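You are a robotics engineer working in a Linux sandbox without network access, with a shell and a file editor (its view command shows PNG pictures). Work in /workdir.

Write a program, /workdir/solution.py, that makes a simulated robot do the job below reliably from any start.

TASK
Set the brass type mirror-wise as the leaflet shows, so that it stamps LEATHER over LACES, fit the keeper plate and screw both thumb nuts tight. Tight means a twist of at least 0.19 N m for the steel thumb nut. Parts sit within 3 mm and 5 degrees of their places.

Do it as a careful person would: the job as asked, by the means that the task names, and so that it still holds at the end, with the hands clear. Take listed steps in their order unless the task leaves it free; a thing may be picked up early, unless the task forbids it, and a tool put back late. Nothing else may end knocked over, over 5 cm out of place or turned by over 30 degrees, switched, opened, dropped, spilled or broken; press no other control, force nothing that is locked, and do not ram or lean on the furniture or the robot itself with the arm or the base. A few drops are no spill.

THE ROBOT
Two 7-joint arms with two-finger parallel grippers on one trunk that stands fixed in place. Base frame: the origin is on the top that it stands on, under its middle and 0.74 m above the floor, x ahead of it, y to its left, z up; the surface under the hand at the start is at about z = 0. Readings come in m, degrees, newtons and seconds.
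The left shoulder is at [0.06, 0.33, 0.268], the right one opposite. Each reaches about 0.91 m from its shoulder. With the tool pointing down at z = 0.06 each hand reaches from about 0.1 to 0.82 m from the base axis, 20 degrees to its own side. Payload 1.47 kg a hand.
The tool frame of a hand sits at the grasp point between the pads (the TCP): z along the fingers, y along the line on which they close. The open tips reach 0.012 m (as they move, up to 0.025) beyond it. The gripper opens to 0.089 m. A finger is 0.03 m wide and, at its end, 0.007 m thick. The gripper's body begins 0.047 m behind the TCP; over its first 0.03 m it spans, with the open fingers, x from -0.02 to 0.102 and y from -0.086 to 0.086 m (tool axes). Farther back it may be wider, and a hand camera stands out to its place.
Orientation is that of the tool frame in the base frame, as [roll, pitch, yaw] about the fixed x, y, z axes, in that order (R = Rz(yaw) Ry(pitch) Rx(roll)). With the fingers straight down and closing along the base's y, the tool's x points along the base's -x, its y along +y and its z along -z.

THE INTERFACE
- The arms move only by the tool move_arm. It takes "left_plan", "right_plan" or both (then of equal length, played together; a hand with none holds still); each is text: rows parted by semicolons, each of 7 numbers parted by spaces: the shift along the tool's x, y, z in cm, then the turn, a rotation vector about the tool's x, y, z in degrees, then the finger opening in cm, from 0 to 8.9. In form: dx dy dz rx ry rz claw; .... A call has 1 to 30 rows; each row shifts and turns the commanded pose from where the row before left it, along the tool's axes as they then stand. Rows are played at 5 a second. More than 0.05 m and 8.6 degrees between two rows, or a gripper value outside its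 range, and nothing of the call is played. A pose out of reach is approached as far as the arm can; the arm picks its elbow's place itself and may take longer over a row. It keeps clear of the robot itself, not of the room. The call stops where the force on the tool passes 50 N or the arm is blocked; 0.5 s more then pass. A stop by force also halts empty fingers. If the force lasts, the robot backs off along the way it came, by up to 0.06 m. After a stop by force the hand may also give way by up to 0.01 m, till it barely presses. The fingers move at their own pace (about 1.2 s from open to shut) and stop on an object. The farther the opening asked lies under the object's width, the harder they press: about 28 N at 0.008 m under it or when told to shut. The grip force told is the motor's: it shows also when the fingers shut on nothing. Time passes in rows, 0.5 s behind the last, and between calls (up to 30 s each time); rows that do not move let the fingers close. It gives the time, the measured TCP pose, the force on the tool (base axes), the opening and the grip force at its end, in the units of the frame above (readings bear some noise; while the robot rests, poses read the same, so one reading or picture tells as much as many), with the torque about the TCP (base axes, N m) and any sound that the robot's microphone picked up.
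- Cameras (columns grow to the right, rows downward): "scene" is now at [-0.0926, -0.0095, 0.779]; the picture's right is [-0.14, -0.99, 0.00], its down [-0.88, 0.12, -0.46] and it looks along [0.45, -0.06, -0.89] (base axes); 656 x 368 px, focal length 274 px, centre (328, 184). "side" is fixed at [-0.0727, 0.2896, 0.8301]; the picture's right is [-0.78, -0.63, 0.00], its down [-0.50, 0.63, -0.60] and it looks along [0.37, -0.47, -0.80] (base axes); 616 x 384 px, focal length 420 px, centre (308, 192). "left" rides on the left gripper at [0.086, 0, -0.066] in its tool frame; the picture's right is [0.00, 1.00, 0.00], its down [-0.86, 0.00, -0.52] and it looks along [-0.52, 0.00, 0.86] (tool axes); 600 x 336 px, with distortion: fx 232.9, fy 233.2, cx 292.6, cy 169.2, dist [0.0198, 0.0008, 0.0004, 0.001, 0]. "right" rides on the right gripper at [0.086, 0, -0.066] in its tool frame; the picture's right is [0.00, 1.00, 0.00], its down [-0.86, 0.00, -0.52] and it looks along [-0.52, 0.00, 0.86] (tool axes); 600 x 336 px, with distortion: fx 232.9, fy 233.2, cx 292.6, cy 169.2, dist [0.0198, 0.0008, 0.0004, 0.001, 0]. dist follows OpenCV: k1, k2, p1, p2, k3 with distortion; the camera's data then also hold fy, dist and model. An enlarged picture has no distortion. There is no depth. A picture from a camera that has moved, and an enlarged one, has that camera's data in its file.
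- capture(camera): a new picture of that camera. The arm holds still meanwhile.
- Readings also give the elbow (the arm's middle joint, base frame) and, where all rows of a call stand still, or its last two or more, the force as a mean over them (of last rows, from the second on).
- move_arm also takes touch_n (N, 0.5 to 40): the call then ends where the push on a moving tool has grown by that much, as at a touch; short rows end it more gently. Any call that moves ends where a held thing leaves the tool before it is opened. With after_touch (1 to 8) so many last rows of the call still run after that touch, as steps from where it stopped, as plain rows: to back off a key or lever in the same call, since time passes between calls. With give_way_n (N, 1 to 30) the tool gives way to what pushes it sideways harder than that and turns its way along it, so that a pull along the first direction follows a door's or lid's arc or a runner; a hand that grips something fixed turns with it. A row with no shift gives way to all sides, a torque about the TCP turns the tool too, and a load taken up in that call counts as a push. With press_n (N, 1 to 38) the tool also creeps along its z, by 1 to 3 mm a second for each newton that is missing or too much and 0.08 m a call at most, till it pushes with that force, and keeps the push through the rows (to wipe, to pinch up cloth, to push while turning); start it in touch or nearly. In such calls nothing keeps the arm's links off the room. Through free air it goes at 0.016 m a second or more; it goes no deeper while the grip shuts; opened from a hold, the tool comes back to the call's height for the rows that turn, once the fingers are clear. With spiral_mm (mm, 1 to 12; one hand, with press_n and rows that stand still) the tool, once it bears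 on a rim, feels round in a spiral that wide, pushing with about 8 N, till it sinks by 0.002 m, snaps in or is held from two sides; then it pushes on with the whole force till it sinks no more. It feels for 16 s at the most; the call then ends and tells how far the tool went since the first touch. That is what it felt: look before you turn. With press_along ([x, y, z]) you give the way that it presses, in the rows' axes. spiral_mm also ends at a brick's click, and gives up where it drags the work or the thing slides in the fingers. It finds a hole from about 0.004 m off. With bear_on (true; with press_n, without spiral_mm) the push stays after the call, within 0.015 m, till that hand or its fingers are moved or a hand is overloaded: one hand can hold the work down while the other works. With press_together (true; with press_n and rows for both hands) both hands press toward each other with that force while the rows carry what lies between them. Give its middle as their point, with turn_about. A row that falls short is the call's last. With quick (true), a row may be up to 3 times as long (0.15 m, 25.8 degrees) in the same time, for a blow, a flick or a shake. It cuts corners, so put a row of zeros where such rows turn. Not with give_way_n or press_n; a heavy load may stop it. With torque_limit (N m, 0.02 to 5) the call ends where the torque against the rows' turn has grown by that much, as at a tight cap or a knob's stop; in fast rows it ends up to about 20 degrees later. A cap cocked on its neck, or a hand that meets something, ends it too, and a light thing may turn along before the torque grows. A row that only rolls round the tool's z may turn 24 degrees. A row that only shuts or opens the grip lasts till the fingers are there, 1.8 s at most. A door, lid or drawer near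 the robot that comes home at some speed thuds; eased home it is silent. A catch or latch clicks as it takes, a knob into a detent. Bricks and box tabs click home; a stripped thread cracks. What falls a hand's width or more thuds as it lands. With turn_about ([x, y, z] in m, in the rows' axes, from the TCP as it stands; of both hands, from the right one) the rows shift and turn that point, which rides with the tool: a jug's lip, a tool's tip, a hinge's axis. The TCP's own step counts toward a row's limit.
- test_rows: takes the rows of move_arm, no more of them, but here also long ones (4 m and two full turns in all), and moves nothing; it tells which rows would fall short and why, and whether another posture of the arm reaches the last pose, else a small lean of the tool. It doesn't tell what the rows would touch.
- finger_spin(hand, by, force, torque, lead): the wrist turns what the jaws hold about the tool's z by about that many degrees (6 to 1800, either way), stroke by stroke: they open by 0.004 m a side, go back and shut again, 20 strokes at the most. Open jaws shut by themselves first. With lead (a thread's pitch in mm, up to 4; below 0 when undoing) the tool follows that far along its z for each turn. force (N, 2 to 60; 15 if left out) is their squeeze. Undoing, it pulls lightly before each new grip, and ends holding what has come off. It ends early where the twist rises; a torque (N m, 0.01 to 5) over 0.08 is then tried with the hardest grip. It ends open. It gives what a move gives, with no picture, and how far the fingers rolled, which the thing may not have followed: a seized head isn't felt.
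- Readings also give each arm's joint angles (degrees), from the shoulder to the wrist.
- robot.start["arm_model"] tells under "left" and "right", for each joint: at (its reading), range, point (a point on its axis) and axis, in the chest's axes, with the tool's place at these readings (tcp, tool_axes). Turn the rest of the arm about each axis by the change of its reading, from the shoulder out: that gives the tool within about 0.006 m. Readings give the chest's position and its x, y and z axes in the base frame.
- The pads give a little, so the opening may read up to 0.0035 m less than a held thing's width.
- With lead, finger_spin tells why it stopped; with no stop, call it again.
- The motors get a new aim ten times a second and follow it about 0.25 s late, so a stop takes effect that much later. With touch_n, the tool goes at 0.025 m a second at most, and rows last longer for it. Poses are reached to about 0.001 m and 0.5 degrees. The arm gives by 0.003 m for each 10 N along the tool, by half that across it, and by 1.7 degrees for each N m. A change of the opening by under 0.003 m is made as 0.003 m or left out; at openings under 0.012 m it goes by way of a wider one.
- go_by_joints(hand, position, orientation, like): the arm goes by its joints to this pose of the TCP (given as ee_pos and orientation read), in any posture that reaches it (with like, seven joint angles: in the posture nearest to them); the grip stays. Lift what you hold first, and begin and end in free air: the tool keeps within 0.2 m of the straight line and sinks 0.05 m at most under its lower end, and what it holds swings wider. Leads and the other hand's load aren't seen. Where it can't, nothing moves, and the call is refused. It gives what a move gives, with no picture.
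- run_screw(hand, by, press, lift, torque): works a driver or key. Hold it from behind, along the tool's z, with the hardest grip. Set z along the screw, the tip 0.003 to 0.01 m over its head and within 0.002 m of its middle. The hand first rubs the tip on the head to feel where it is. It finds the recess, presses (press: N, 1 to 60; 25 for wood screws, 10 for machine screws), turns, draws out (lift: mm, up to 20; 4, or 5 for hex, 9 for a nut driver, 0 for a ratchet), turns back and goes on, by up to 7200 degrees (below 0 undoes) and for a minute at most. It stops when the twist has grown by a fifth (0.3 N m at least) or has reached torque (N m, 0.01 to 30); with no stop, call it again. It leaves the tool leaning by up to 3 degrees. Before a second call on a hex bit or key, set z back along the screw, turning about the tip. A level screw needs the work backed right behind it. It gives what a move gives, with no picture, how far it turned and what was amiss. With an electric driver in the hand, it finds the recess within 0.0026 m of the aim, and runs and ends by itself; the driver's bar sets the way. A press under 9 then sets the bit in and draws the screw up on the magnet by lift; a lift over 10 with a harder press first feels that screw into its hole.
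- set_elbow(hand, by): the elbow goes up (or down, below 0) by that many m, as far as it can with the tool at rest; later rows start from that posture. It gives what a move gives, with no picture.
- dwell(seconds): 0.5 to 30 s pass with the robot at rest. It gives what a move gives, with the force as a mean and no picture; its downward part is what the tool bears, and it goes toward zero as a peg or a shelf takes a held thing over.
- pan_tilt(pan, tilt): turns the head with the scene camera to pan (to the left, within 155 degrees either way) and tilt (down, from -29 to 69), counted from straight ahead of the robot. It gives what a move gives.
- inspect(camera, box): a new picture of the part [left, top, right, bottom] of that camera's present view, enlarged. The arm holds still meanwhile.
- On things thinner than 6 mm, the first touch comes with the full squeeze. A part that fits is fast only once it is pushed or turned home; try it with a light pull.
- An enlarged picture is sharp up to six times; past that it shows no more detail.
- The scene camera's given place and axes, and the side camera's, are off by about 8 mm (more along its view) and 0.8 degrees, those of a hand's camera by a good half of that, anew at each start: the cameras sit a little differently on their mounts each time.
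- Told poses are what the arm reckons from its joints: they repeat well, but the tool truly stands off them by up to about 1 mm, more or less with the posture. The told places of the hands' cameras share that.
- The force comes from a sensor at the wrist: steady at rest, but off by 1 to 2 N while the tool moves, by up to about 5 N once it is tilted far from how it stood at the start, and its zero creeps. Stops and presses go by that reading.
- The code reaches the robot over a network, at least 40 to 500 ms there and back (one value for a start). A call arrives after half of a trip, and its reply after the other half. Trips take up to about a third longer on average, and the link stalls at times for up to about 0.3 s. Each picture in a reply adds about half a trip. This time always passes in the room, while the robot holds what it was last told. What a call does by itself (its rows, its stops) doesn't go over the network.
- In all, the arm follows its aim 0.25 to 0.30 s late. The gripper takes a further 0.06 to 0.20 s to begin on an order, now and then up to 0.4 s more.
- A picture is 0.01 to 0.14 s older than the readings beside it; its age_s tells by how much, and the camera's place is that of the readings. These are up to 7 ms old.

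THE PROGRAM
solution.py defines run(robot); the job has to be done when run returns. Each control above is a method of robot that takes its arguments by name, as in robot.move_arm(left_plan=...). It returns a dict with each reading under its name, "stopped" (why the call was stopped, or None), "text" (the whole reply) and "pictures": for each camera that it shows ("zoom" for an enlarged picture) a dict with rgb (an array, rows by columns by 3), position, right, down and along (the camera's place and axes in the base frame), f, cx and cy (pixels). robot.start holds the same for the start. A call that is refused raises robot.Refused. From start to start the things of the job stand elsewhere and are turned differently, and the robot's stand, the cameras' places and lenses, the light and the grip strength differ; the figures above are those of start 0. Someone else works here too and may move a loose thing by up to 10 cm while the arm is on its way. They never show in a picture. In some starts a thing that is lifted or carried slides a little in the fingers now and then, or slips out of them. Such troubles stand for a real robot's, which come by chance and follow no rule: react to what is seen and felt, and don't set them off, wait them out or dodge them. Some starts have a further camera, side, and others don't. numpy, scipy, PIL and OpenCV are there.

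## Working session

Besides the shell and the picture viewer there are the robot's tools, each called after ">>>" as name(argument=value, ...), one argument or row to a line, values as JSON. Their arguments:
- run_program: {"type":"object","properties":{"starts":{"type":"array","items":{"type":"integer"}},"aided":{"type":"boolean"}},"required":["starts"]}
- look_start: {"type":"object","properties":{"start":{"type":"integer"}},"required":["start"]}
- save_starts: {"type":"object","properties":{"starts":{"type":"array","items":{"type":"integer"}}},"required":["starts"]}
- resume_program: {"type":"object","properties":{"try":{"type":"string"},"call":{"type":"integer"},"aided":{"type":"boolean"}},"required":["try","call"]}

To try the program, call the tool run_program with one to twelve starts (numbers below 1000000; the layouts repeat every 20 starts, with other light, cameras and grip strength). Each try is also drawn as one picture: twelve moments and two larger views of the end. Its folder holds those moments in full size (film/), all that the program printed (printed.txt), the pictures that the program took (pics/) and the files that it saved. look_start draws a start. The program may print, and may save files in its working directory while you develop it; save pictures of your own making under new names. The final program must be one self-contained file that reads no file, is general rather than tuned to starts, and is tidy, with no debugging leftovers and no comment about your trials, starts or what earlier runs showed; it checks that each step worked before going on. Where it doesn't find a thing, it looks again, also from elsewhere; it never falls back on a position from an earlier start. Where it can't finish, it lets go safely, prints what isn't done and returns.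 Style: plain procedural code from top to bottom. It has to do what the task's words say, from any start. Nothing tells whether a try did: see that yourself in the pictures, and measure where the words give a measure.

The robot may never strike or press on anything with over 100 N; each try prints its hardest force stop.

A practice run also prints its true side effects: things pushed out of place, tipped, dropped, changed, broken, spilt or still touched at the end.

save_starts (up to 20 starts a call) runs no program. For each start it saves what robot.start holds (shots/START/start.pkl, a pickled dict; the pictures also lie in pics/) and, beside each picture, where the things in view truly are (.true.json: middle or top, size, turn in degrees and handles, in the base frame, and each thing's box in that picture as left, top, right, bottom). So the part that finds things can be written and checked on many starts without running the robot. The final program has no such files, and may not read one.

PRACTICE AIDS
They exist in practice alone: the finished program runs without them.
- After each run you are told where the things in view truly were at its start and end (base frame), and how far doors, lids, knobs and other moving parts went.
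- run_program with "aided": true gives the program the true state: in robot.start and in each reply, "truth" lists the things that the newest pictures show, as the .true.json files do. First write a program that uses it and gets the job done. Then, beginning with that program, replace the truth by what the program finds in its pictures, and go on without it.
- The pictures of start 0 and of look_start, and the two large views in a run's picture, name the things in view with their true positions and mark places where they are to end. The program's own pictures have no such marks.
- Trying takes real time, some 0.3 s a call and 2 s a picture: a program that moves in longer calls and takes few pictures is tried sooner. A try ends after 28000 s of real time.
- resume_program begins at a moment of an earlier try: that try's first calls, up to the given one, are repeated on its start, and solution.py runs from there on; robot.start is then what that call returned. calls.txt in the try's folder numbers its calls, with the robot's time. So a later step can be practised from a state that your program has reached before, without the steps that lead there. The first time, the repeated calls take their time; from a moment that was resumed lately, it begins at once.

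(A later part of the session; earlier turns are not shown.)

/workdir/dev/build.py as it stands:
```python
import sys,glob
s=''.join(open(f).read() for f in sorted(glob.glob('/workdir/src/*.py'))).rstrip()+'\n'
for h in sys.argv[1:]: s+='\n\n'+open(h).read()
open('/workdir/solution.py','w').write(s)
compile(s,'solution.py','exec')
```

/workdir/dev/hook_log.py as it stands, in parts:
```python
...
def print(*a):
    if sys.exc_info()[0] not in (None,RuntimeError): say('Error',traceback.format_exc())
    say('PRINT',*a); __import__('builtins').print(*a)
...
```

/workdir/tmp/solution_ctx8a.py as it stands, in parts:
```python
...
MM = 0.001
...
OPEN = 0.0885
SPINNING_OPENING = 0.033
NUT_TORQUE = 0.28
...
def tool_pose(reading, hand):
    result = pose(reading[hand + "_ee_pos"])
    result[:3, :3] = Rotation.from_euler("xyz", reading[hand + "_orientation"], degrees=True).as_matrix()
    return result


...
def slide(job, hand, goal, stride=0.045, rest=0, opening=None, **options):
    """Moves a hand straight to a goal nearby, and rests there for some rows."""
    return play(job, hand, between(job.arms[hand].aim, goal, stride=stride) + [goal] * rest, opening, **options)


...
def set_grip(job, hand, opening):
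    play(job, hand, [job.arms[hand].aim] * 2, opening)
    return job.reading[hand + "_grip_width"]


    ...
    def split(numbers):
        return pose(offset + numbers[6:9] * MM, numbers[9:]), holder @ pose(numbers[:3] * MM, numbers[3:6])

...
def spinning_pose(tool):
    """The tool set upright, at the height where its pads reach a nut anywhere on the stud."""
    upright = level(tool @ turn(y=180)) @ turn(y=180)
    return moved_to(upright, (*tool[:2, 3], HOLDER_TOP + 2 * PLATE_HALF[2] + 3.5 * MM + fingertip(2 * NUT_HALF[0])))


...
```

View /workdir/runs/034_start306/film.png

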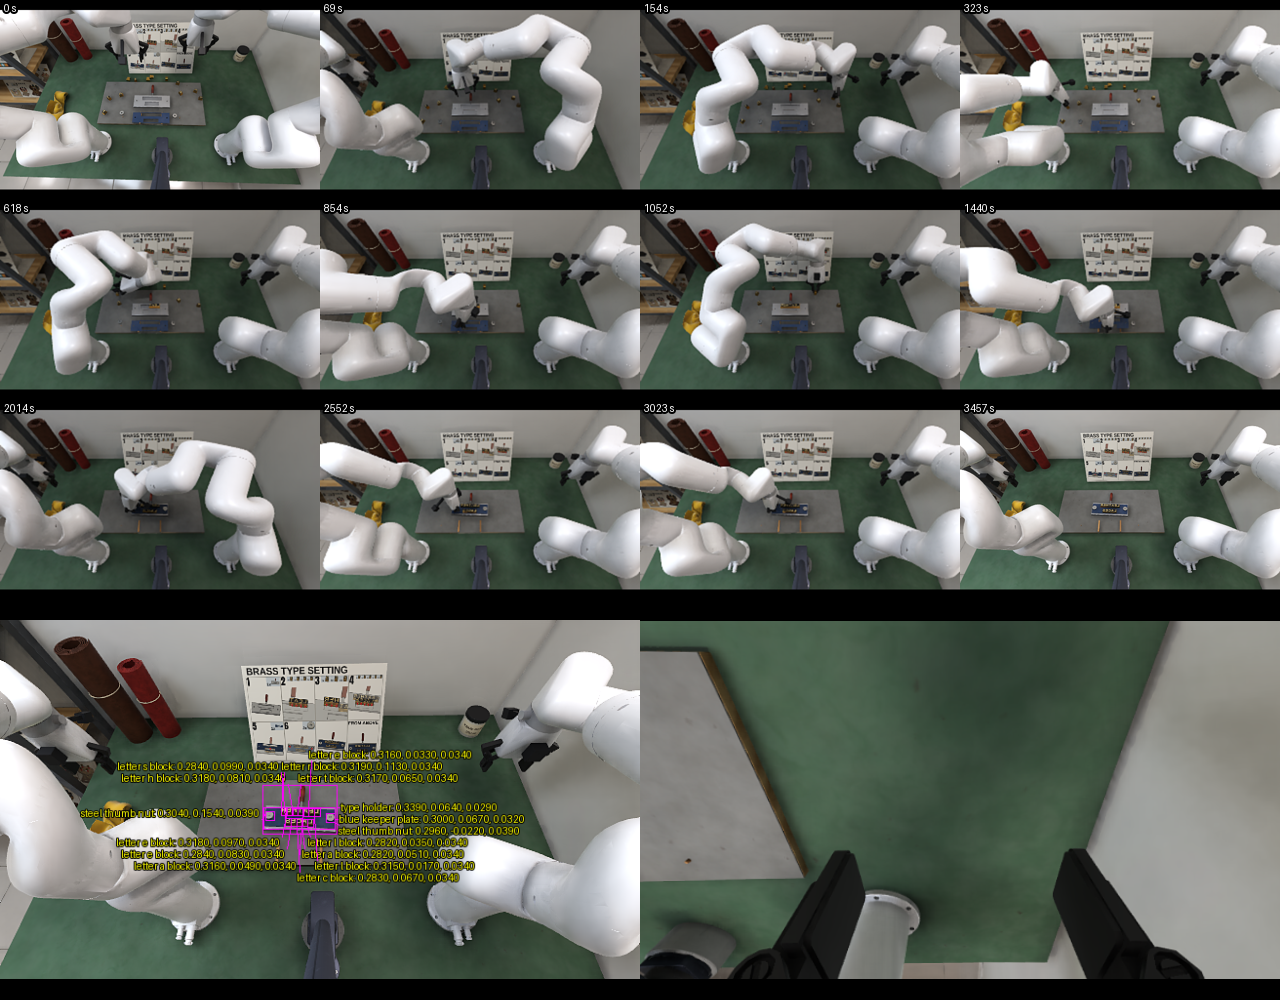

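```bash
cd /workdir && ls runs/034_start306 runs/034_start306/film && ls runs/034_start306/pics | wc -l && sed -n 1,5p runs/034_start306/calls.txt && awk '{print $4}' runs/034_start306/calls.txt | sort | uniq -c
```

```text
runs/034_start306:
calls.txt
film
film.png
pics
printed.txt
solution.py

runs/034_start306/film:
00_0s.png
01_69s.png
02_154s.png
03_323s.png
04_618s.png
05_854s.png
06_1052s.png
07_1440s.png
08_2014s.png
09_2552s.png
10_3023s.png
11_3457s.png
580
1 1.9 s go_by_joints
2 3.5 s go_by_joints
3 5.8 s go_by_joints
4 7.4 s go_by_joints
5 8.5 s pan_tilt
      1 capture
     44 finger_spin
    445 go_by_joints
    285 inspect
    839 move_arm
      1 pan_tilt
```

```bash
cd /workdir && for r in runs/034_*; do echo -n "$r spins: "; grep -c finger_spin $r/calls.txt; done; awk '$2>1380' runs/034_start306/calls.txt | awk '{k=$4; if (k!=p) {if (p) printf "%s x%d @%s(c%s) | ", p, n, t, c; n=0; t=$2; c=$1} n++; p=k} END {print p, n}' | sed 's/go_by_joints/J/g; s/move_arm/M/g; s/inspect/I/g; s/finger_spin/SPIN/g' | fold -w 4000 | grep -o "SPIN x[0-9]* @[0-9.]*(c[0-9]*)" | tr '\n' ' '; cat dev/hook_log.py | head -80
```

```text
runs/034_start300 spins: 16
runs/034_start301 spins: 16
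runs/034_start302 spins: 18
runs/034_start303 spins: 16
runs/034_start304 spins: 20
runs/034_start305 spins: 16
runs/034_start306 spins: 44
runs/034_start307 spins: 15
runs/034_start308 spins: 21
runs/034_start309 spins: 16
runs/034_start310 spins: 18
runs/034_start311 spins: 17
SPIN x1 @1665.8(c1215) SPIN x1 @1696.4(c1218) SPIN x1 @1718.2(c1221) SPIN x1 @1748.1(c1224) SPIN x1 @1778.1(c1227) SPIN x1 @1807.6(c1230) SPIN x1 @1830.4(c1233) SPIN x1 @1858.9(c1236) SPIN x1 @1954.2(c1287) SPIN x1 @1984.2(c1290) SPIN x1 @2014.5(c1293) SPIN x1 @2044.6(c1296) SPIN x1 @2073.9(c1299) SPIN x1 @2103.6(c1302) SPIN x1 @2125.8(c1305) SPIN x1 @2158.0(c1308) SPIN x1 @2208.1(c1311) SPIN x1 @2264.5(c1314) SPIN x1 @2366.8(c1351) SPIN x1 @2408.5(c1354) SPIN x1 @2460.4(c1357) SPIN x1 @2483.4(c1360) SPIN x1 @2527.1(c1382) SPIN x1 @2552.0(c1385) SPIN x1 @2583.7(c1388) SPIN x1 @2616.6(c1391) SPIN x1 @2675.5(c1413) SPIN x1 @2714.6(c1416) SPIN x1 @2755.7(c1419) SPIN x1 @2796.8(c1422) SPIN x1 @2921.1(c1499) SPIN x1 @2945.4(c1502) SPIN x1 @2977.7(c1505) SPIN x1 @3022.9(c1508) SPIN x1 @3085.5(c1531) SPIN x1 @3108.6(c1534) SPIN x1 @3150.3(c1537) SPIN x1 @3186.1(c1540) SPIN x1 @3250.6(c1563) SPIN x1 @3291.5(c1566) SPIN x1 @3314.2(c1569) SPIN x1 @3346.9(c1572) SPIN x1 @3396.1(c1595) SPIN x1 @3433.9(c1598) import pickle, time, sys, traceback
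np.set_printoptions(precision=1,suppress=True,linewidth=200)
LOG=[]; JT=open('joints.txt','w'); TXT=open('log.txt','w'); G={'depth':0,'calls':0}
def say(*a):
    j=G.get('job'); TXT.write('%6.1f c%-4d'%(j.reading['t'] if j else 0,G['calls'])+'  '*G['depth']+' '.join(str(x) for x in a)+'\n'); TXT.flush()
def P(f): return '%s %s'%(f[:3,3]*1000,rotvec_of(f))
def TH(t): return 'None' if t is None else '%s %s %s tilt%.0f yaw%.1f s%.2f'%(t.kind,t.letter,t.pose[:3,3]*1000,slant(t.pose[:3,2]),heading(t.pose[:3,0]),getattr(t,'score',0))
_mv=make_view
def make_view(picture,correction):
    v=_mv(picture,correction); v.png=cv2.imencode('.jpg',picture['rgb'],[1,95])[1]; v.call=G['calls']; G['views']=[v]; return v
def wrapf(name,before=None,after=None):
    f=globals()[name]
    def g(*a,**k):
        if before: say(name,before(*a,**k)); G['depth']+=1
        try: r=f(*a,**k)
        finally:
            if before: G['depth']-=1
        if after:
            s=after(r,*a,**k)
            if s is not None: say('=',name,s)
        return r
    globals()[name]=g
def keepviews(tag,views,extra):
    LOG.append((tag,G['calls'],[{k:x for k,x in vars(v).items() if k!='rgb'} for v in views],extra))
def snap(j): return pickle.loads(pickle.dumps(Record(**{k:x for k,x in vars(j).items() if k not in('robot','reading','lenses')})))
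_play=play
def play(job,hand,poses,opening=None,**o):
    r=_play(job,hand,poses,opening,**o); R=job.reading
    JT.write('%.0f c%d %s j %s el %s tcp %s yaw %.0f tilt %.0f st %.2f roll %.0f %s\n'%(R['t'],G['calls'],hand[0],np.round(R[hand+'_joint angles']).astype(int),np.round(np.array(R[hand+'_elbow'])*1000).astype(int),np.round(np.array(R[hand+'_ee_pos'])*1000).astype(int),swing_and_yaw(tool_pose(R,hand))[1],slant(-tool_pose(R,hand)[:3,2]),posture(hand,tool_pose(R,hand))[0],posture(hand,tool_pose(R,hand))[1][6],' '.join(l for l in R['text'].split('\n') if 'out of reach' in l)[:300])); JT.flush()
    if r or (o and o.get('touch_n') not in (5,6)): say('  move',hand,o,'err',(np.array(R[hand+'_ee_pos'])-poses[-1][:3,3])*1000,'F',np.array(R[hand+'_contact_force']),'w%.1f'%(R[hand+'_grip_width']*1000),'TOUCH' if 'as much as was asked' in (r or '') else (r or '')[:110])
    return r
wrapf('cross',after=lambda r,*a,**k: r and r[:150])
wrapf('work_on',lambda j,p:p.name)
wrapf('review_type',lambda j:'',lambda r,j:r)
wrapf('drag',lambda j,t:TH(t))
wrapf('track_holder',None,lambda r,j:P(inverse(j.bench)@j.holder))
wrapf('rearrange',lambda j,t:TH(t))
wrapf('put_down',lambda j,h:h)
wrapf('overviews',lambda j,b:b)
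_sh=still_held
def still_held(job,hand):
    had=job.arms[hand].load; r=_sh(job,hand)
    if had and not r: say('LOST',had.kind,job.lost_at*1000)
    return r
wrapf('examine',after=lambda r,j,s,*a,**k:'%s -> %s'%(s[:2]*1000,TH(r)))
wrapf('examine_plate',after=lambda r,j,s,*a:TH(r))
wrapf('look_at',after=lambda r,j,s,*a,**k:keepviews('look',r,(s,snap(j))))
wrapf('pick',lambda j,t,g:'%s | %s w%.0f open%.0f tilt%.0f cost%.1f held %s'%(TH(t),g.hand,g.width*1000,g.opening*1000,slant(-g.tool[:3,2]),g.cost,g.held[:3,3]*1000),lambda r,j,t,g:'%s w%.1f'%(r,j.reading[g.hand+'_grip_width']*1000))
_lih=look_in_hand
def look_in_hand(job,hand):
    a=job.arms[hand]; h0=a.grip.held; s=snap(job); r=_lih(job,hand); keepviews('inhand',G['views'][-1:],(hand,s,a.grip.held))
    say('in hand',r,'shift',(a.grip.held[:3,3]-h0[:3,3])*1000,'rot',rotvec_of(a.grip.held@inverse(h0)),'sup %.2f'%G['sup'],TR(a.load.kind,(G['views'][-1].tool@a.grip.held)[:3,3])); return r
def TR(kind,p):
    T=[np.array(t.get('centre',t.get('top'))) for t in G.get('truth',[]) if kind in t['name']]
    if not T: return ''
    d=min((t-p for t in T),key=np.linalg.norm); return 'TRUE-EST %s'%(d@G['job'].holder[:3,:3]*1000)
_fe=fit_edges
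def fit_edges(*a,**k):
    r=_fe(*a,**k); G['sup']=r[1]; return r
_hv=hand_view
def hand_view(job,hand,target,span):
    v=_hv(job,hand,target,span)
    who=sys._getframe(1).f_code.co_name
    if who in('pick','work_on','sight_holder'): keepviews(who,[v],(hand,target,snap(job)))
    return v
wrapf('sight_holder',after=lambda r,j,h,*a:'None' if r is None else P(inverse(j.arms[h].holder)@r)+' sup %.2f '%G['sup']+TR('holder',apply(r,(0.039,0,0))))
wrapf('insert',None,lambda r,*a:'FAILED' if r is None else None)
wrapf('start_nut',lambda j,h,s:s,lambda r,*a:r)
wrapf('tighten',lambda j,h,*a:h,lambda r,*a:r)
wrapf('nut_on_stud',None,lambda r,*a:TH(r))
wrapf('lower_plate',lambda j,h:h,lambda r,*a:r)
_si=sits_in
_rl=read_letter
def read_letter(*a):
    G['rl']=_rl(*a); return G['rl']
def sits_in(views,place,holder):
    r=_si(views,place,holder); l,f,k=G['rl']
    say('sits',r,place.letter,l,'like %.2f sup %.2f'%(k,G['sup']),P(inverse(holder@place.local)@f))
    return r
_nj=new_job
```

```bash
cd /workdir && ls runs/034_start306/pics | grep png | tail -50 | tr '\n' ' '; sed -n 1255,1400p runs/034_start306/calls.txt | awk '{printf "%s:%s:%s ", $1,$2,substr($4,1,4)}'; cat dev/mkresume.py; sed -n 80,140p dev/hook_log.py
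```

```text
714_zoom.png 717_zoom.png 731_zoom.png 741_zoom.png 749_zoom.png 752_zoom.png 755_zoom.png 770_zoom.png 787_zoom.png 798_zoom.png 801_zoom.png 804_zoom.png 811_zoom.png 820_zoom.png 828_zoom.png 831_zoom.png 834_zoom.png 839_zoom.png 853_zoom.png 864_zoom.png 867_zoom.png 870_zoom.png 874_zoom.png 887_zoom.png 888_zoom.png 900_zoom.png 904_zoom.png 908_zoom.png 911_zoom.png 914_zoom.png 917_zoom.png 920_zoom.png 923_zoom.png 926_zoom.png 930_zoom.png 933_zoom.png 936_zoom.png 944_zoom.png 957_zoom.png 958_zoom.png 969_zoom.png 973_zoom.png 976_zoom.png 979_zoom.png 982_zoom.png 986_zoom.png 989_zoom.png 992_zoom.png 995_zoom.png 999_zoom.png 1255:1881.9:go_b 1256:1883.2:go_b 1257:1885.3:go_b 1258:1886.7:go_b 1259:1888.0:go_b 1260:1889.9:go_b 1261:1890.9:go_b 1262:1893.0:move 1263:1894.7:move 1264:1895.9:go_b 1265:1897.2:go_b 1266:1898.5:go_b 1267:1900.5:go_b 1268:1901.7:go_b 1269:1903.0:go_b 1270:1905.3:move 1271:1905.4:insp 1272:1906.6:move 1273:1907.7:move 1274:1908.8:move 1275:1911.0:move 1276:1913.0:move 1277:1914.5:move 1278:1915.7:move 1279:1916.6:move 1280:1918.8:go_b 1281:1920.1:move 1282:1920.2:insp 1283:1920.4:insp 1284:1922.7:move 1285:1925.7:move 1286:1935.1:move 1287:1954.2:fing 1288:1955.3:move 1289:1956.8:move 1290:1984.2:fing 1291:1985.2:move 1292:1986.1:move 1293:2014.5:fing 1294:2015.5:move 1295:2016.6:move 1296:2044.6:fing 1297:2045.7:move 1298:2046.8:move 1299:2073.9:fing 1300:2075.0:move 1301:2076.0:move 1302:2103.6:fing 1303:2104.7:move 1304:2105.5:move 1305:2125.8:fing 1306:2126.8:move 1307:2127.7:move 1308:2158.0:fing 1309:2159.1:move 1310:2160.2:move 1311:2208.1:fing 1312:2209.3:move 1313:2210.2:move 1314:2264.5:fing 1315:2265.8:move 1316:2266.6:move 1317:2268.3:move 1318:2271.3:move 1319:2272.6:go_b 1320:2273.7:go_b 1321:2275.5:move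 1322:2275.6:insp 1323:2277.7:go_b 1324:2279.7:move 1325:2279.8:insp 1326:2282.4:go_b 1327:2283.7:move 1328:2283.8:insp 1329:2284.9:go_b 1330:2286.2:move 1331:2286.3:insp 1332:2287.6:go_b 1333:2288.8:move 1334:2289.0:insp 1335:2290.6:go_b 1336:2291.8:go_b 1337:2293.1:go_b 1338:2294.4:go_b 1339:2295.8:go_b 1340:2297.1:move 1341:2298.8:move 1342:2299.9:go_b 1343:2301.2:go_b 1344:2302.5:go_b 1345:2303.7:go_b 1346:2305.0:move 1347:2306.1:move 1348:2307.1:move 1349:2308.3:move 1350:2311.5:move 1351:2366.8:fing 1352:2367.8:move 1353:2368.7:move 1354:2408.5:fing 1355:2409.8:move 1356:2410.7:move 1357:2460.4:fing 1358:2461.7:move 1359:2462.6:move 1360:2483.4:fing 1361:2484.5:move 1362:2485.4:move 1363:2487.0:move 1364:2489.9:move 1365:2493.5:go_b 1366:2494.8:move 1367:2494.9:insp 1368:2496.2:go_b 1369:2497.4:move 1370:2497.6:insp 1371:2498.9:go_b 1372:2500.2:move 1373:2500.3:insp 1374:2502.3:move 1375:2504.4:go_b 1376:2506.3:go_b 1377:2507.6:move 1378:2508.9:move 1379:2509.9:move 1380:2511.0:move 1381:2514.3:move 1382:2527.1:fing 1383:2528.4:move 1384:2529.2:move 1385:2552.0:fing 1386:2553.1:move 1387:2553.9:move 1388:2583.7:fing 1389:2584.8:move 1390:2585.7:move 1391:2616.6:fing 1392:2617.6:move 1393:2618.5:move 1394:2620.2:move 1395:2623.0:move 1396:2626.3:go_b 1397:2627.5:move 1398:2627.6:insp 1399:2628.9:go_b 1400:2630.2:move # usage: mkresume.py run_folder call hook_body.py [more hooks]  -> solution.py that resumes with the job snapshot nearest before call
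import sys,pickle,base64,zlib,subprocess,json,glob,numpy as np
run,call,body=sys.argv[1],int(sys.argv[2]),sys.argv[3]
L,J=pickle.load(open(run+'/log.pkl','rb'))
if call>0:
    best=[e for e in L if e[1]<=call][-1]
    J=[x for x in best[3] if hasattr(x,'arms')][0]; print('snapshot',best[0],best[1])
st=run.rstrip('/').split('start')[-1]
lens={}
for cam in('scene','left','right'):
    f=sorted(glob.glob(run+'/pics/000_%s.json'%cam))
    j=json.load(open(f[0])); lens[cam]={k:j[k] for k in('f','cx','cy','position')}
blob=base64.b64encode(zlib.compress(pickle.dumps((J,lens)))).decode()
open('/workdir/tmp/hook_resume.py','w').write('''
import base64,zlib,pickle
def resumed(robot):
    job,lens=pickle.loads(zlib.decompress(base64.b64decode("%s")))
    for c in lens: lens[c]['rgb']=np.zeros((368,656,3) if c=='scene' else (336,600,3),np.uint8)
    job.robot,job.lenses=robot,lens
    job.reading=robot.dwell(seconds=0.5)
    for h in HANDS: job.arms[h].aim=tool_pose(job.reading,h)
    G['job']=job
    return job
'''%blob+open(body).read()+'\n'+open('/workdir/dev/hook_log.py').read())
subprocess.run(['python3','/workdir/dev/build.py','/workdir/tmp/hook_resume.py'])
_nj=new_job
class Counter:
    def __init__(s,r): s.r=r; s.start=r.start; s.Refused=r.Refused
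    def __getattr__(s,n):
        f=getattr(s.r,n)
        def g(**k):
            if G['calls']>3300: raise RuntimeError('call limit')
            G['calls']+=1; R=f(**k)
            if R.get('truth'): G['truth']=R['truth']
            for line in R['text'].split('\n'):
                if any(w in line for w in('sound','heard','thud','crack','click')): say('  SOUND',line[:150])
            if 'right_elbow' in R and G.get('job') and G['job'].holder is not None: G['elbow']=min(G.get('elbow',0),R['right_elbow'][1]-G['job'].holder[1,3])
            if n=='go_by_joints': h=k['hand']; JT.write('%.0f c%d HOP %s j %s like %s %s\n'%(R['t'],G['calls'],h[0],np.round(R[h+'_joint angles']).astype(int),np.round(k['like']).astype(int),R['stopped']))
            if n=='finger_spin': h=k['hand']; say('spin',k,'z %.1f'%(R[h+'_ee_pos'][2]*1000),np.array(R[h+'_ee_pos'][:2])*1000,'j7',R[h+'_joint angles'][6],R['stopped'],{x:R[x] for x in R if not x.startswith(('left','right','chest','head')) and x not in('text','pictures','truth','t','stopped')},R['text'].split('\n')[-1][:200])
            return R
        return g
def new_job(robot):
    G['job']=_nj(robot); return G['job']
_run=run
def print(*a):
    if sys.exc_info()[0] not in (None,RuntimeError): say('Error',traceback.format_exc())
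    say('PRINT',*a); __import__('builtins').print(*a)
def run(robot):
    t0=time.process_time()
    try: _run(Counter(robot))
    except Exception:
        say(traceback.format_exc()); print(traceback.format_exc()[-500:])
    finally:
        say('end cpu %.0f elbow %.2f peak MB %d'%(time.process_time()-t0,G.get('elbow',0),__import__('resource').getrusage(0).ru_maxrss/1024))
        pickle.dump((LOG,snap(G['job'])),open('log.pkl','wb'))
```

```bash
cd /workdir && python3 - <<'E'
import cv2,glob,numpy as np,os
fs=sorted(glob.glob('runs/034_start306/pics/*_zoom.png'),key=lambda f:int(os.path.basename(f).split('_')[0]))
fs=[f for f in fs if int(os.path.basename(f).split('_')[0])>1270]
print([os.path.basename(f)[:4] for f in fs])
ims=[]
for f in fs[:36]:
    im=cv2.resize(cv2.imread(f),(320,180),interpolation=cv2.INTER_AREA); cv2.putText(im,os.path.basename(f)[:4],(3,15),0,0.5,(0,255,255),1); ims.append(im)
while len(ims)%5: ims.append(ims[0]*0)
cv2.imwrite('tmp/m.png',np.vstack([np.hstack(ims[i:i+5]) for i in range(0,len(ims),5)]))
E
cat > tmp/body_spin.py <<'E'
def run(robot):
    R=robot.start
    print(R['text'][-900:])
E
grep -h " spin " runs/033_start29*/log.txt | tail -16 | cut -c1-330
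```

```text
['1272', '1273', '1309', '1312', '1315', '1318', '1321', '1339', '1350', '1351', '1393', '1396', '1399', '1402', '1405', '1439', '1442', '1445', '1471', '1474', '1477', '1504', '1507', '1510', '1525', '1541', '1544', '1547', '1550', '1553', '1556', '1592', '1595', '1598', '1625', '1628', '1631', '1658', '1661', '1664', '1683', '1686', '1689']
3041.3 c2042  spin {'hand': 'left', 'by': 360, 'lead': 1, 'torque': 0.28} z 66.2 [ 349.  -122.9] j7 -157.8 None {'fingers rolled': 360.0, 'strokes': 3} strokes: 3
3063.1 c2045  spin {'hand': 'left', 'by': 360, 'lead': 1, 'torque': 0.28} z 61.1 [ 349.  -123.6] j7 -153.8 None {'fingers rolled': 360.0, 'strokes': 3} strokes: 3
3093.9 c2048  spin {'hand': 'left', 'by': 360, 'lead': 1, 'torque': 0.28} z 61.6 [ 349.4 -124.1] j7 -153.1 None {'fingers rolled': 360.0, 'strokes': 3} strokes: 3
3123.8 c2051  spin {'hand': 'left', 'by': 360, 'lead': 1, 'torque': 0.28} z 61.6 [ 348.8 -123.7] j7 -152.3 None {'fingers rolled': 360.0, 'strokes': 3} strokes: 3
3153.7 c2054  spin {'hand': 'left', 'by': 360, 'lead': 1, 'torque': 0.28} z 61.7 [ 348.9 -123.5] j7 -152.5 None {'fingers rolled': 360.0, 'strokes': 3} strokes: 3
3183.4 c2057  spin {'hand': 'left', 'by': 360, 'lead': 1, 'torque': 0.28} z 61.7 [ 349.2 -124.4] j7 -152.1 None {'fingers rolled': 360.0, 'strokes': 3} strokes: 3
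3213.0 c2060  spin {'hand': 'left', 'by': 360, 'lead': 1, 'torque': 0.28} z 62.5 [ 349.4 -124.6] j7 -8.2 the twist at the wrist rose to the torque asked for {'fingers rolled': 10.0, 'strokes': 2} stopped: the twist at the wrist rose to the torque asked for
3235.8 c2063  spin {'hand': 'left', 'by': 360, 'lead': 1, 'torque': 0.28} z 62.3 [ 349.4 -124.8] j7 -11.0 the twist at the wrist rose to the torque asked for {'fingers rolled': 1.0, 'strokes': 2} stopped: the twist at the wrist rose to the torque asked for
3310.7 c2109  spin {'hand': 'left', 'by': 360, 'lead': 1, 'torque': 0.28} z 66.7 [348.9  51.6] j7 -0.3 None {'fingers rolled': 360.0, 'strokes': 4} strokes: 4
3342.1 c2112  spin {'hand': 'left', 'by': 360, 'lead': 1, 'torque': 0.28} z 62.3 [349.6  51.7] j7 -1.3 None {'fingers rolled': 360.0, 'strokes': 4} strokes: 4
3373.7 c2115  spin {'hand': 'left', 'by': 360, 'lead': 1, 'torque': 0.28} z 62.6 [348.8  52.3] j7 -0.2 None {'fingers rolled': 360.0, 'strokes': 4} strokes: 4
3404.9 c2118  spin {'hand': 'left', 'by': 360, 'lead': 1, 'torque': 0.28} z 61.5 [349.9  51.2] j7 0.6 None {'fingers rolled': 360.0, 'strokes': 4} strokes: 4
3435.4 c2121  spin {'hand': 'left', 'by': 360, 'lead': 1, 'torque': 0.28} z 61.0 [349.3  51.8] j7 -0.7 None {'fingers rolled': 360.0, 'strokes': 4} strokes: 4
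3465.7 c2124  spin {'hand': 'left', 'by': 360, 'lead': 1, 'torque': 0.28} z 60.7 [349.4  51.4] j7 0.5 None {'fingers rolled': 360.0, 'strokes': 4} strokes: 4
3496.0 c2127  spin {'hand': 'left', 'by': 360, 'lead': 1, 'torque': 0.28} z 62.5 [349.5  51.5] j7 -32.7 the twist at the wrist rose to the torque asked for {'fingers rolled': 21.0, 'strokes': 2} stopped: the twist at the wrist rose to the torque asked for
3510.9 c2130  spin {'hand': 'left', 'by': 360, 'lead': 1, 'torque': 0.28} z 62.6 [349.6  51.2] j7 -37.0 the twist at the wrist rose to the torque asked for {'fingers rolled': 1.0, 'strokes': 2} stopped: the twist at the wrist rose to the torque asked for
```

View /workdir/tmp/m.png

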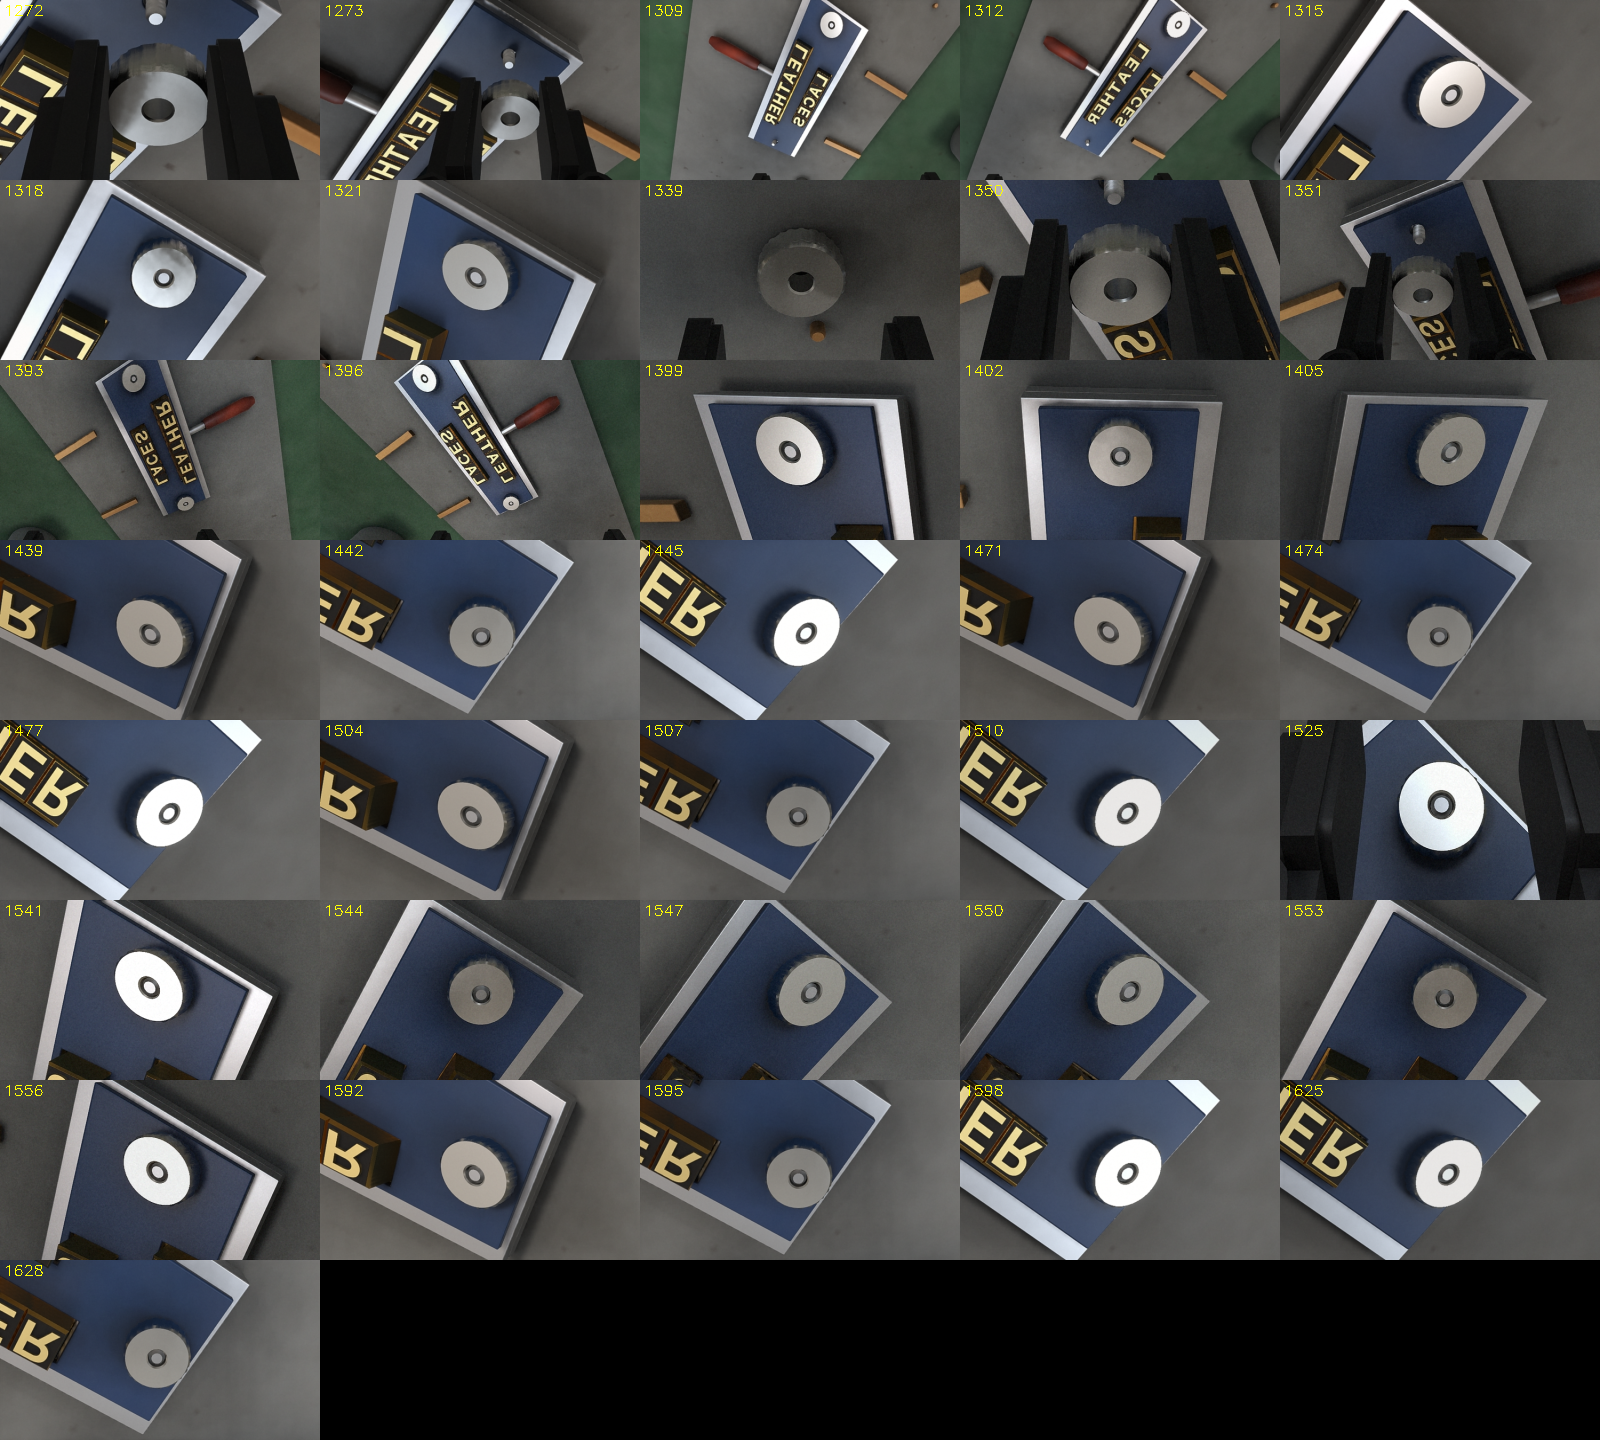

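```bash
cd /workdir && cat > tmp/hook_spin.py <<'E'
def run(robot):
    np.set_printoptions(precision=1,suppress=True)
    hand='left'
    job=Record(robot=robot,reading=robot.start,arms={hand:Record(aim=tool_pose(robot.start,hand),opening=OPEN)})
    def show(R): print('t%.0f'%R['t'],np.array(R[hand+'_ee_pos'])*1000,np.array(R[hand+'_orientation']),'j',np.array(R[hand+'_joint angles']),'F',np.array(R[hand+'_contact_force']),'T',[round(x,3) for x in R[hand+'_ft_torque']],'w%.1f'%(R[hand+'_grip_width']*1000),R['stopped'],R.get('fingers rolled'),R.get('strokes'))
    print(robot.start['text'])
    show(robot.start)
    arm=job.arms[hand]
    for k in range(7):
        arm.aim=tool_pose(job.reading,hand)
        set_grip(job,hand,SPINNING_OPENING)
        s=slide(job, hand, spinning_pose(arm.aim), stride=MM, touch_n=6)
        print('  before',end=' '); show(job.reading)
        job.reading=robot.finger_spin(hand=hand, by=360, lead=1, torque=NUT_TORQUE)
        show(job.reading)
E
python3 dev/build.py tmp/hook_spin.py
```

```text
(no output)
```

>>> resume_program(
  try="034_start306",
  call=1305,
)

```text
start 306: the program ran to its end; ended at 2193 s after 25 calls; force stops 0; side effects: none; picture: runs/035_start306/film.png
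truly, at the start (base frame, m): type holder middle [0.339, 0.065, 0.029], turned -90.0 degrees; letter l block middle [0.476, -0.02, 0.011], turned -89.0 degrees; letter e block middle [0.473, 0.1, 0.008], turned -127.0 degrees; letter a block middle [0.326, -0.221, 0.026], turned 169.0 degrees; letter t block middle [0.227, 0.331, 0.026], turned -118.0 degrees; letter h block middle [0.49, 0.077, 0.008], turned 91.0 degrees; letter e block middle [0.471, 0.227, 0.008], turned 151.0 degrees; letter r block middle [0.36, -0.105, 0.026], turned 123.0 degrees; letter l block middle [0.319, 0.322, 0.026], turned 140.0 degrees; letter a block middle [0.432, -0.09, 0.026], turned -20.0 degrees; letter c block middle [0.342, 0.253, 0.026], turned 22.0 degrees; letter e block middle [0.376, -0.195, 0.026], turned -25.0 degrees; letter s block middle [0.46, 0.18, 0.012], turned 103.0 degrees; blue keeper plate middle [0.2, 0.065, 0.024], turned -90.0 degrees; steel thumb nut middle [0.227, 0.233, 0.019], turned 102.0 degrees; steel thumb nut middle [0.215, -0.067, 0.019], turned 63.0 degrees
truly, at the end (base frame, m): type holder middle [0.338, 0.065, 0.029], turned -92.0 degrees; letter l block middle [0.282, 0.034, 0.034], turned -91.0 degrees; letter e block middle [0.317, 0.097, 0.034], turned -91.0 degrees; letter a block middle [0.282, 0.05, 0.034], turned -91.0 degrees; letter t block middle [0.316, 0.065, 0.034], turned -91.0 degrees; letter h block middle [0.317, 0.081, 0.034], turned -91.0 degrees; letter e block middle [0.283, 0.082, 0.034], turned -92.0 degrees; letter r block middle [0.318, 0.113, 0.034], turned -91.0 degrees; letter l block middle [0.315, 0.017, 0.034], turned -91.0 degrees; letter a block middle [0.316, 0.049, 0.034], turned -91.0 degrees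; letter c block middle [0.282, 0.066, 0.034], turned -92.0 degrees; letter e block middle [0.316, 0.033, 0.034], turned -91.0 degrees; letter s block middle [0.283, 0.098, 0.034], turned -92.0 degrees; blue keeper plate middle [0.299, 0.066, 0.032], turned -91.0 degrees; steel thumb nut middle [0.302, 0.154, 0.039], turned 160.0 degrees; steel thumb nut middle [0.297, -0.022, 0.039], turned 24.0 degrees
3] F [ 0.4 -0.7  0.8] T [0.11, 0.05, 0.0] w88.1 the twist at the wrist rose to the torque asked for 10.0 2
  before t2159 [359.9 586.2  62.1] [-179.9   -0.1   -0.3] j [-37.4   3.5  -3.1 144.4   0.3  32.  -41. ] F [ 0.4 -0.5  1. ] T [0.09, 0.05, 0.0] w32.8 None None None
t2161 [359.9 586.2  62.1] [-179.9   -0.1   -0.3] j [-37.4   3.5  -3.1 144.4   0.3  32.  -41. ] F [ 0.4 -0.6  0.9] T [0.1, 0.05, -0.01] w0.0 the jaws are shut, and hold nothing 0.0 0
  before t2164 [359.9 586.2  62. ] [-179.9   -0.1   -0.3] j [-37.4   3.5  -3.1 144.4   0.3  32.  -41. ] F [ 0.3 -0.5  0.9] T [0.09, 0.04, 0.0] w32.8 None None None
t2167 [359.9 586.2  62. ] [-179.9   -0.1   -0.3] j [-37.4   3.5  -3.1 144.4   0.3  32.  -41. ] F [ 0.3 -0.5  1. ] T [0.09, 0.04, -0.01] w0.0 the jaws are shut, and hold nothing 0.0 0
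  before t2169 [360.1 586.2  62.6] [-179.9   -0.1   -0.3] j [-37.4   3.3  -3.1 144.4   0.3  32.2 -41. ] F [ 0.3 -0.3  0.8] T [0.07, 0.05, 0.0] w32.8 None None None
t2172 [360.1 586.2  62.6] [-179.9   -0.1   -0.3] j [-37.4   3.3  -3.1 144.4   0.3  32.2 -41. ] F [ 0.3 -0.3  0.9] T [0.07, 0.05, 0.0] w0.0 the jaws are shut, and hold nothing 0.0 0
  before t2174 [359.8 585.9  62.3] [179.8   0.2  -0.3] j [-37.4   3.5  -3.1 144.    0.4  32.7 -41.1] F [ 0.1 -0.7  1. ] T [0.1, 0.02, 0.0] w32.8 None None None
t2177 [360.  586.1  62.4] [179.9   0.1  -0.3] j [-37.4   3.5  -3.1 144.1   0.4  32.6 -41.1] F [ 0.3 -0.3  0.9] T [0.07, 0.04, 0.0] w0.0 the jaws are shut, and hold nothing 0.0 0
  before t2180 [360.  586.   62.4] [179.9   0.1  -0.3] j [-37.4   3.5  -3.1 144.1   0.4  32.6 -41.1] F [ 0.3 -0.4  0.8] T [0.06, 0.05, 0.0] w32.8 None None None
t2182 [360.  586.1  62.4] [179.9   0.1  -0.3] j [-37.4   3.5  -3.1 144.1   0.4  32.6 -41.1] F [ 0.4 -0.3  0.9] T [0.06, 0.06, 0.0] w0.0 the jaws are shut, and hold nothing 0.0 0
  before t2185 [360.  586.   62.3] [179.9   0.1  -0.3] j [-37.4   3.5  -3.1 144.1   0.4  32.6 -41.1] F [ 0.2 -0.4  0.9] T [0.06, 0.03, 0.0] w32.8 None None None
t2188 [360.  586.   62.3] [179.9   0.1  -0.3] j [-37.3   3.5  -3.1 144.1   0.4  32.6 -41.1] F [ 0.2 -0.4  0.8] T [0.07, 0.03, 0.0] w0.0 the jaws are shut, and hold nothing 0.0 0
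  before t2190 [360.  586.1  62.2] [179.9   0.1  -0.3] j [-37.4   3.5  -3.1 144.1   0.4  32.5 -41.1] F [ 0.3 -0.3  0.9] T [0.06, 0.04, 0.0] w32.8 None None None
t2193 [360.1 586.2  63.3] [179.9   0.1  -0.3] j [-37.3   3.4  -3.1 144.1   0.4  32.7 -41. ] F [ 0.2 -0.3  1. ] T [0.06, 0.03, 0.0] w0.0 the jaws are shut, and hold nothing 0.0 0
```

```bash
cd /workdir && sed -i "s/hand='left'/hand='right'/; s/    print(robot.start\['text'\])//; s/range(7)/range(5)/" tmp/hook_spin.py && python3 dev/build.py tmp/hook_spin.py
```

```text
(no output)
```

>>> resume_program(
  try="034_start306",
  call=1305,
)

```text
start 306: the program ran to its end; ended at 2325 s after 15 calls; force stops 0; side effects: none; picture: runs/036_start306/film.png
truly, at the start (base frame, m): type holder middle [0.339, 0.065, 0.029], turned -90.0 degrees; letter l block middle [0.476, -0.02, 0.011], turned -89.0 degrees; letter e block middle [0.473, 0.1, 0.008], turned -127.0 degrees; letter a block middle [0.326, -0.221, 0.026], turned 169.0 degrees; letter t block middle [0.227, 0.331, 0.026], turned -118.0 degrees; letter h block middle [0.49, 0.077, 0.008], turned 91.0 degrees; letter e block middle [0.471, 0.227, 0.008], turned 151.0 degrees; letter r block middle [0.36, -0.105, 0.026], turned 123.0 degrees; letter l block middle [0.319, 0.322, 0.026], turned 140.0 degrees; letter a block middle [0.432, -0.09, 0.026], turned -20.0 degrees; letter c block middle [0.342, 0.253, 0.026], turned 22.0 degrees; letter e block middle [0.376, -0.195, 0.026], turned -25.0 degrees; letter s block middle [0.46, 0.18, 0.012], turned 103.0 degrees; blue keeper plate middle [0.2, 0.065, 0.024], turned -90.0 degrees; steel thumb nut middle [0.227, 0.233, 0.019], turned 102.0 degrees; steel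 thumb nut middle [0.215, -0.067, 0.019], turned 63.0 degrees
truly, at the end (base frame, m): type holder middle [0.338, 0.065, 0.029], turned -92.0 degrees; letter l block middle [0.282, 0.034, 0.034], turned -92.0 degrees; letter e block middle [0.317, 0.097, 0.034], turned -91.0 degrees; letter a block middle [0.282, 0.05, 0.034], turned -92.0 degrees; letter t block middle [0.316, 0.065, 0.034], turned -91.0 degrees; letter h block middle [0.317, 0.081, 0.034], turned -91.0 degrees; letter e block middle [0.283, 0.082, 0.034], turned -92.0 degrees; letter r block middle [0.318, 0.113, 0.034], turned -91.0 degrees; letter l block middle [0.315, 0.017, 0.034], turned -91.0 degrees; letter a block middle [0.316, 0.049, 0.034], turned -91.0 degrees; letter c block middle [0.282, 0.066, 0.034], turned -92.0 degrees; letter e block middle [0.316, 0.033, 0.034], turned -91.0 degrees; letter s block middle [0.283, 0.098, 0.034], turned -92.0 degrees; blue keeper plate middle [0.299, 0.066, 0.032], turned -91.0 degrees; steel thumb nut middle [0.302, 0.154, 0.039], turned 155.0 degrees; steel thumb nut middle [0.297, -0.022, 0.039], turned 24.0 degrees
t2126 [302.2 153.9  62.6] [179.8   0.   43.2] j [ 53.7  26.5  10.6 111.1  -7.2  43.1  25.2] F [-0.2 -0.1  0.1] T [-0.01, -0.03, 0.03] w36.0 the twist at the wrist rose to the torque asked for 10.0 2
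  before t2128 [302.1 153.9  62.6] [179.8   0.   43.2] j [ 53.7  26.5  10.6 111.1  -7.2  43.1  25.2] F [-0.2  0.   0. ] T [-0.03, -0.03, 0.03] w32.8 None None None
t2158 [302.2 154.1  61.4] [179.6  -0.4 -77.5] j [ 69.8  26.6  -6.9 110.6   4.6  43.5 137.7] F [-0.3  0.   0.3] T [-0.03, -0.04, 0.02] w36.8 None 360.0 5
  before t2160 [302.1 153.8  62.4] [179.7   0.1 -77.5] j [ 69.6  26.3  -6.8 111.1   4.8  42.9 137.5] F [-0.3 -0.2  0.2] T [0.0, -0.04, 0.02] w32.8 None None None
t2209 [302.3 154.7  61.9] [179.6  -0.4 -84.8] j [ 82.2  28.2 -20.4 110.1  13.8  44.6 138.8] F [-0.1 -0.2 -0.1] T [0.01, -0.01, 0.04] w36.8 None 360.0 6
  before t2211 [302.  154.5  61.7] [-179.9    0.   -84.8] j [ 82.5  27.8 -20.5 110.9  13.7  43.5 139. ] F [-0.2 -0.1  0.2] T [-0.01, -0.03, 0.02] w32.8 None None None
t2264 [302.4 153.9  60.7] [179.5  -0.1 -97.8] j [ 90.9  30.1 -30.1 110.3  21.4  45.3 146.7] F [-0.3 -0.1  0.4] T [0.0, -0.04, 0.03] w36.0 None 360.0 7
  before t2267 [302.1 154.2  62.6] [180.    0.1 -97.8] j [ 91.4  29.8 -30.5 110.5  20.8  45.1 147.2] F [0.1 0.  0.2] T [-0.03, 0.01, 0.02] w33.2 None None None
t2291 [302.5 154.1  62.2] [-180.     0.7   40.9] j [ 62.7  26.5   0.6 110.4  -0.1  43.8  22.4] F [-0.4 -0.3  0. ] T [0.03, -0.04, 0.03] w36.4 the twist at the wrist rose to the torque asked for 69.0 3
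  before t2293 [302.3 154.1  62.3] [-180.    0.   41.] j [ 62.9  26.1   0.5 111.2  -0.3  42.7  22.7] F [-0.4 -0.2  0.3] T [0.0, -0.05, 0.01] w32.3 None None None
t2325 [302.1 153.3  61.2] [-179.9    0.   -79.5] j [ 72.4  26.5  -9.6 111.3   6.2  42.7 138.7] F [-0.4 -0.4  0.1] T [0.03, -0.06, 0.02] w35.6 None 360.0 5
```

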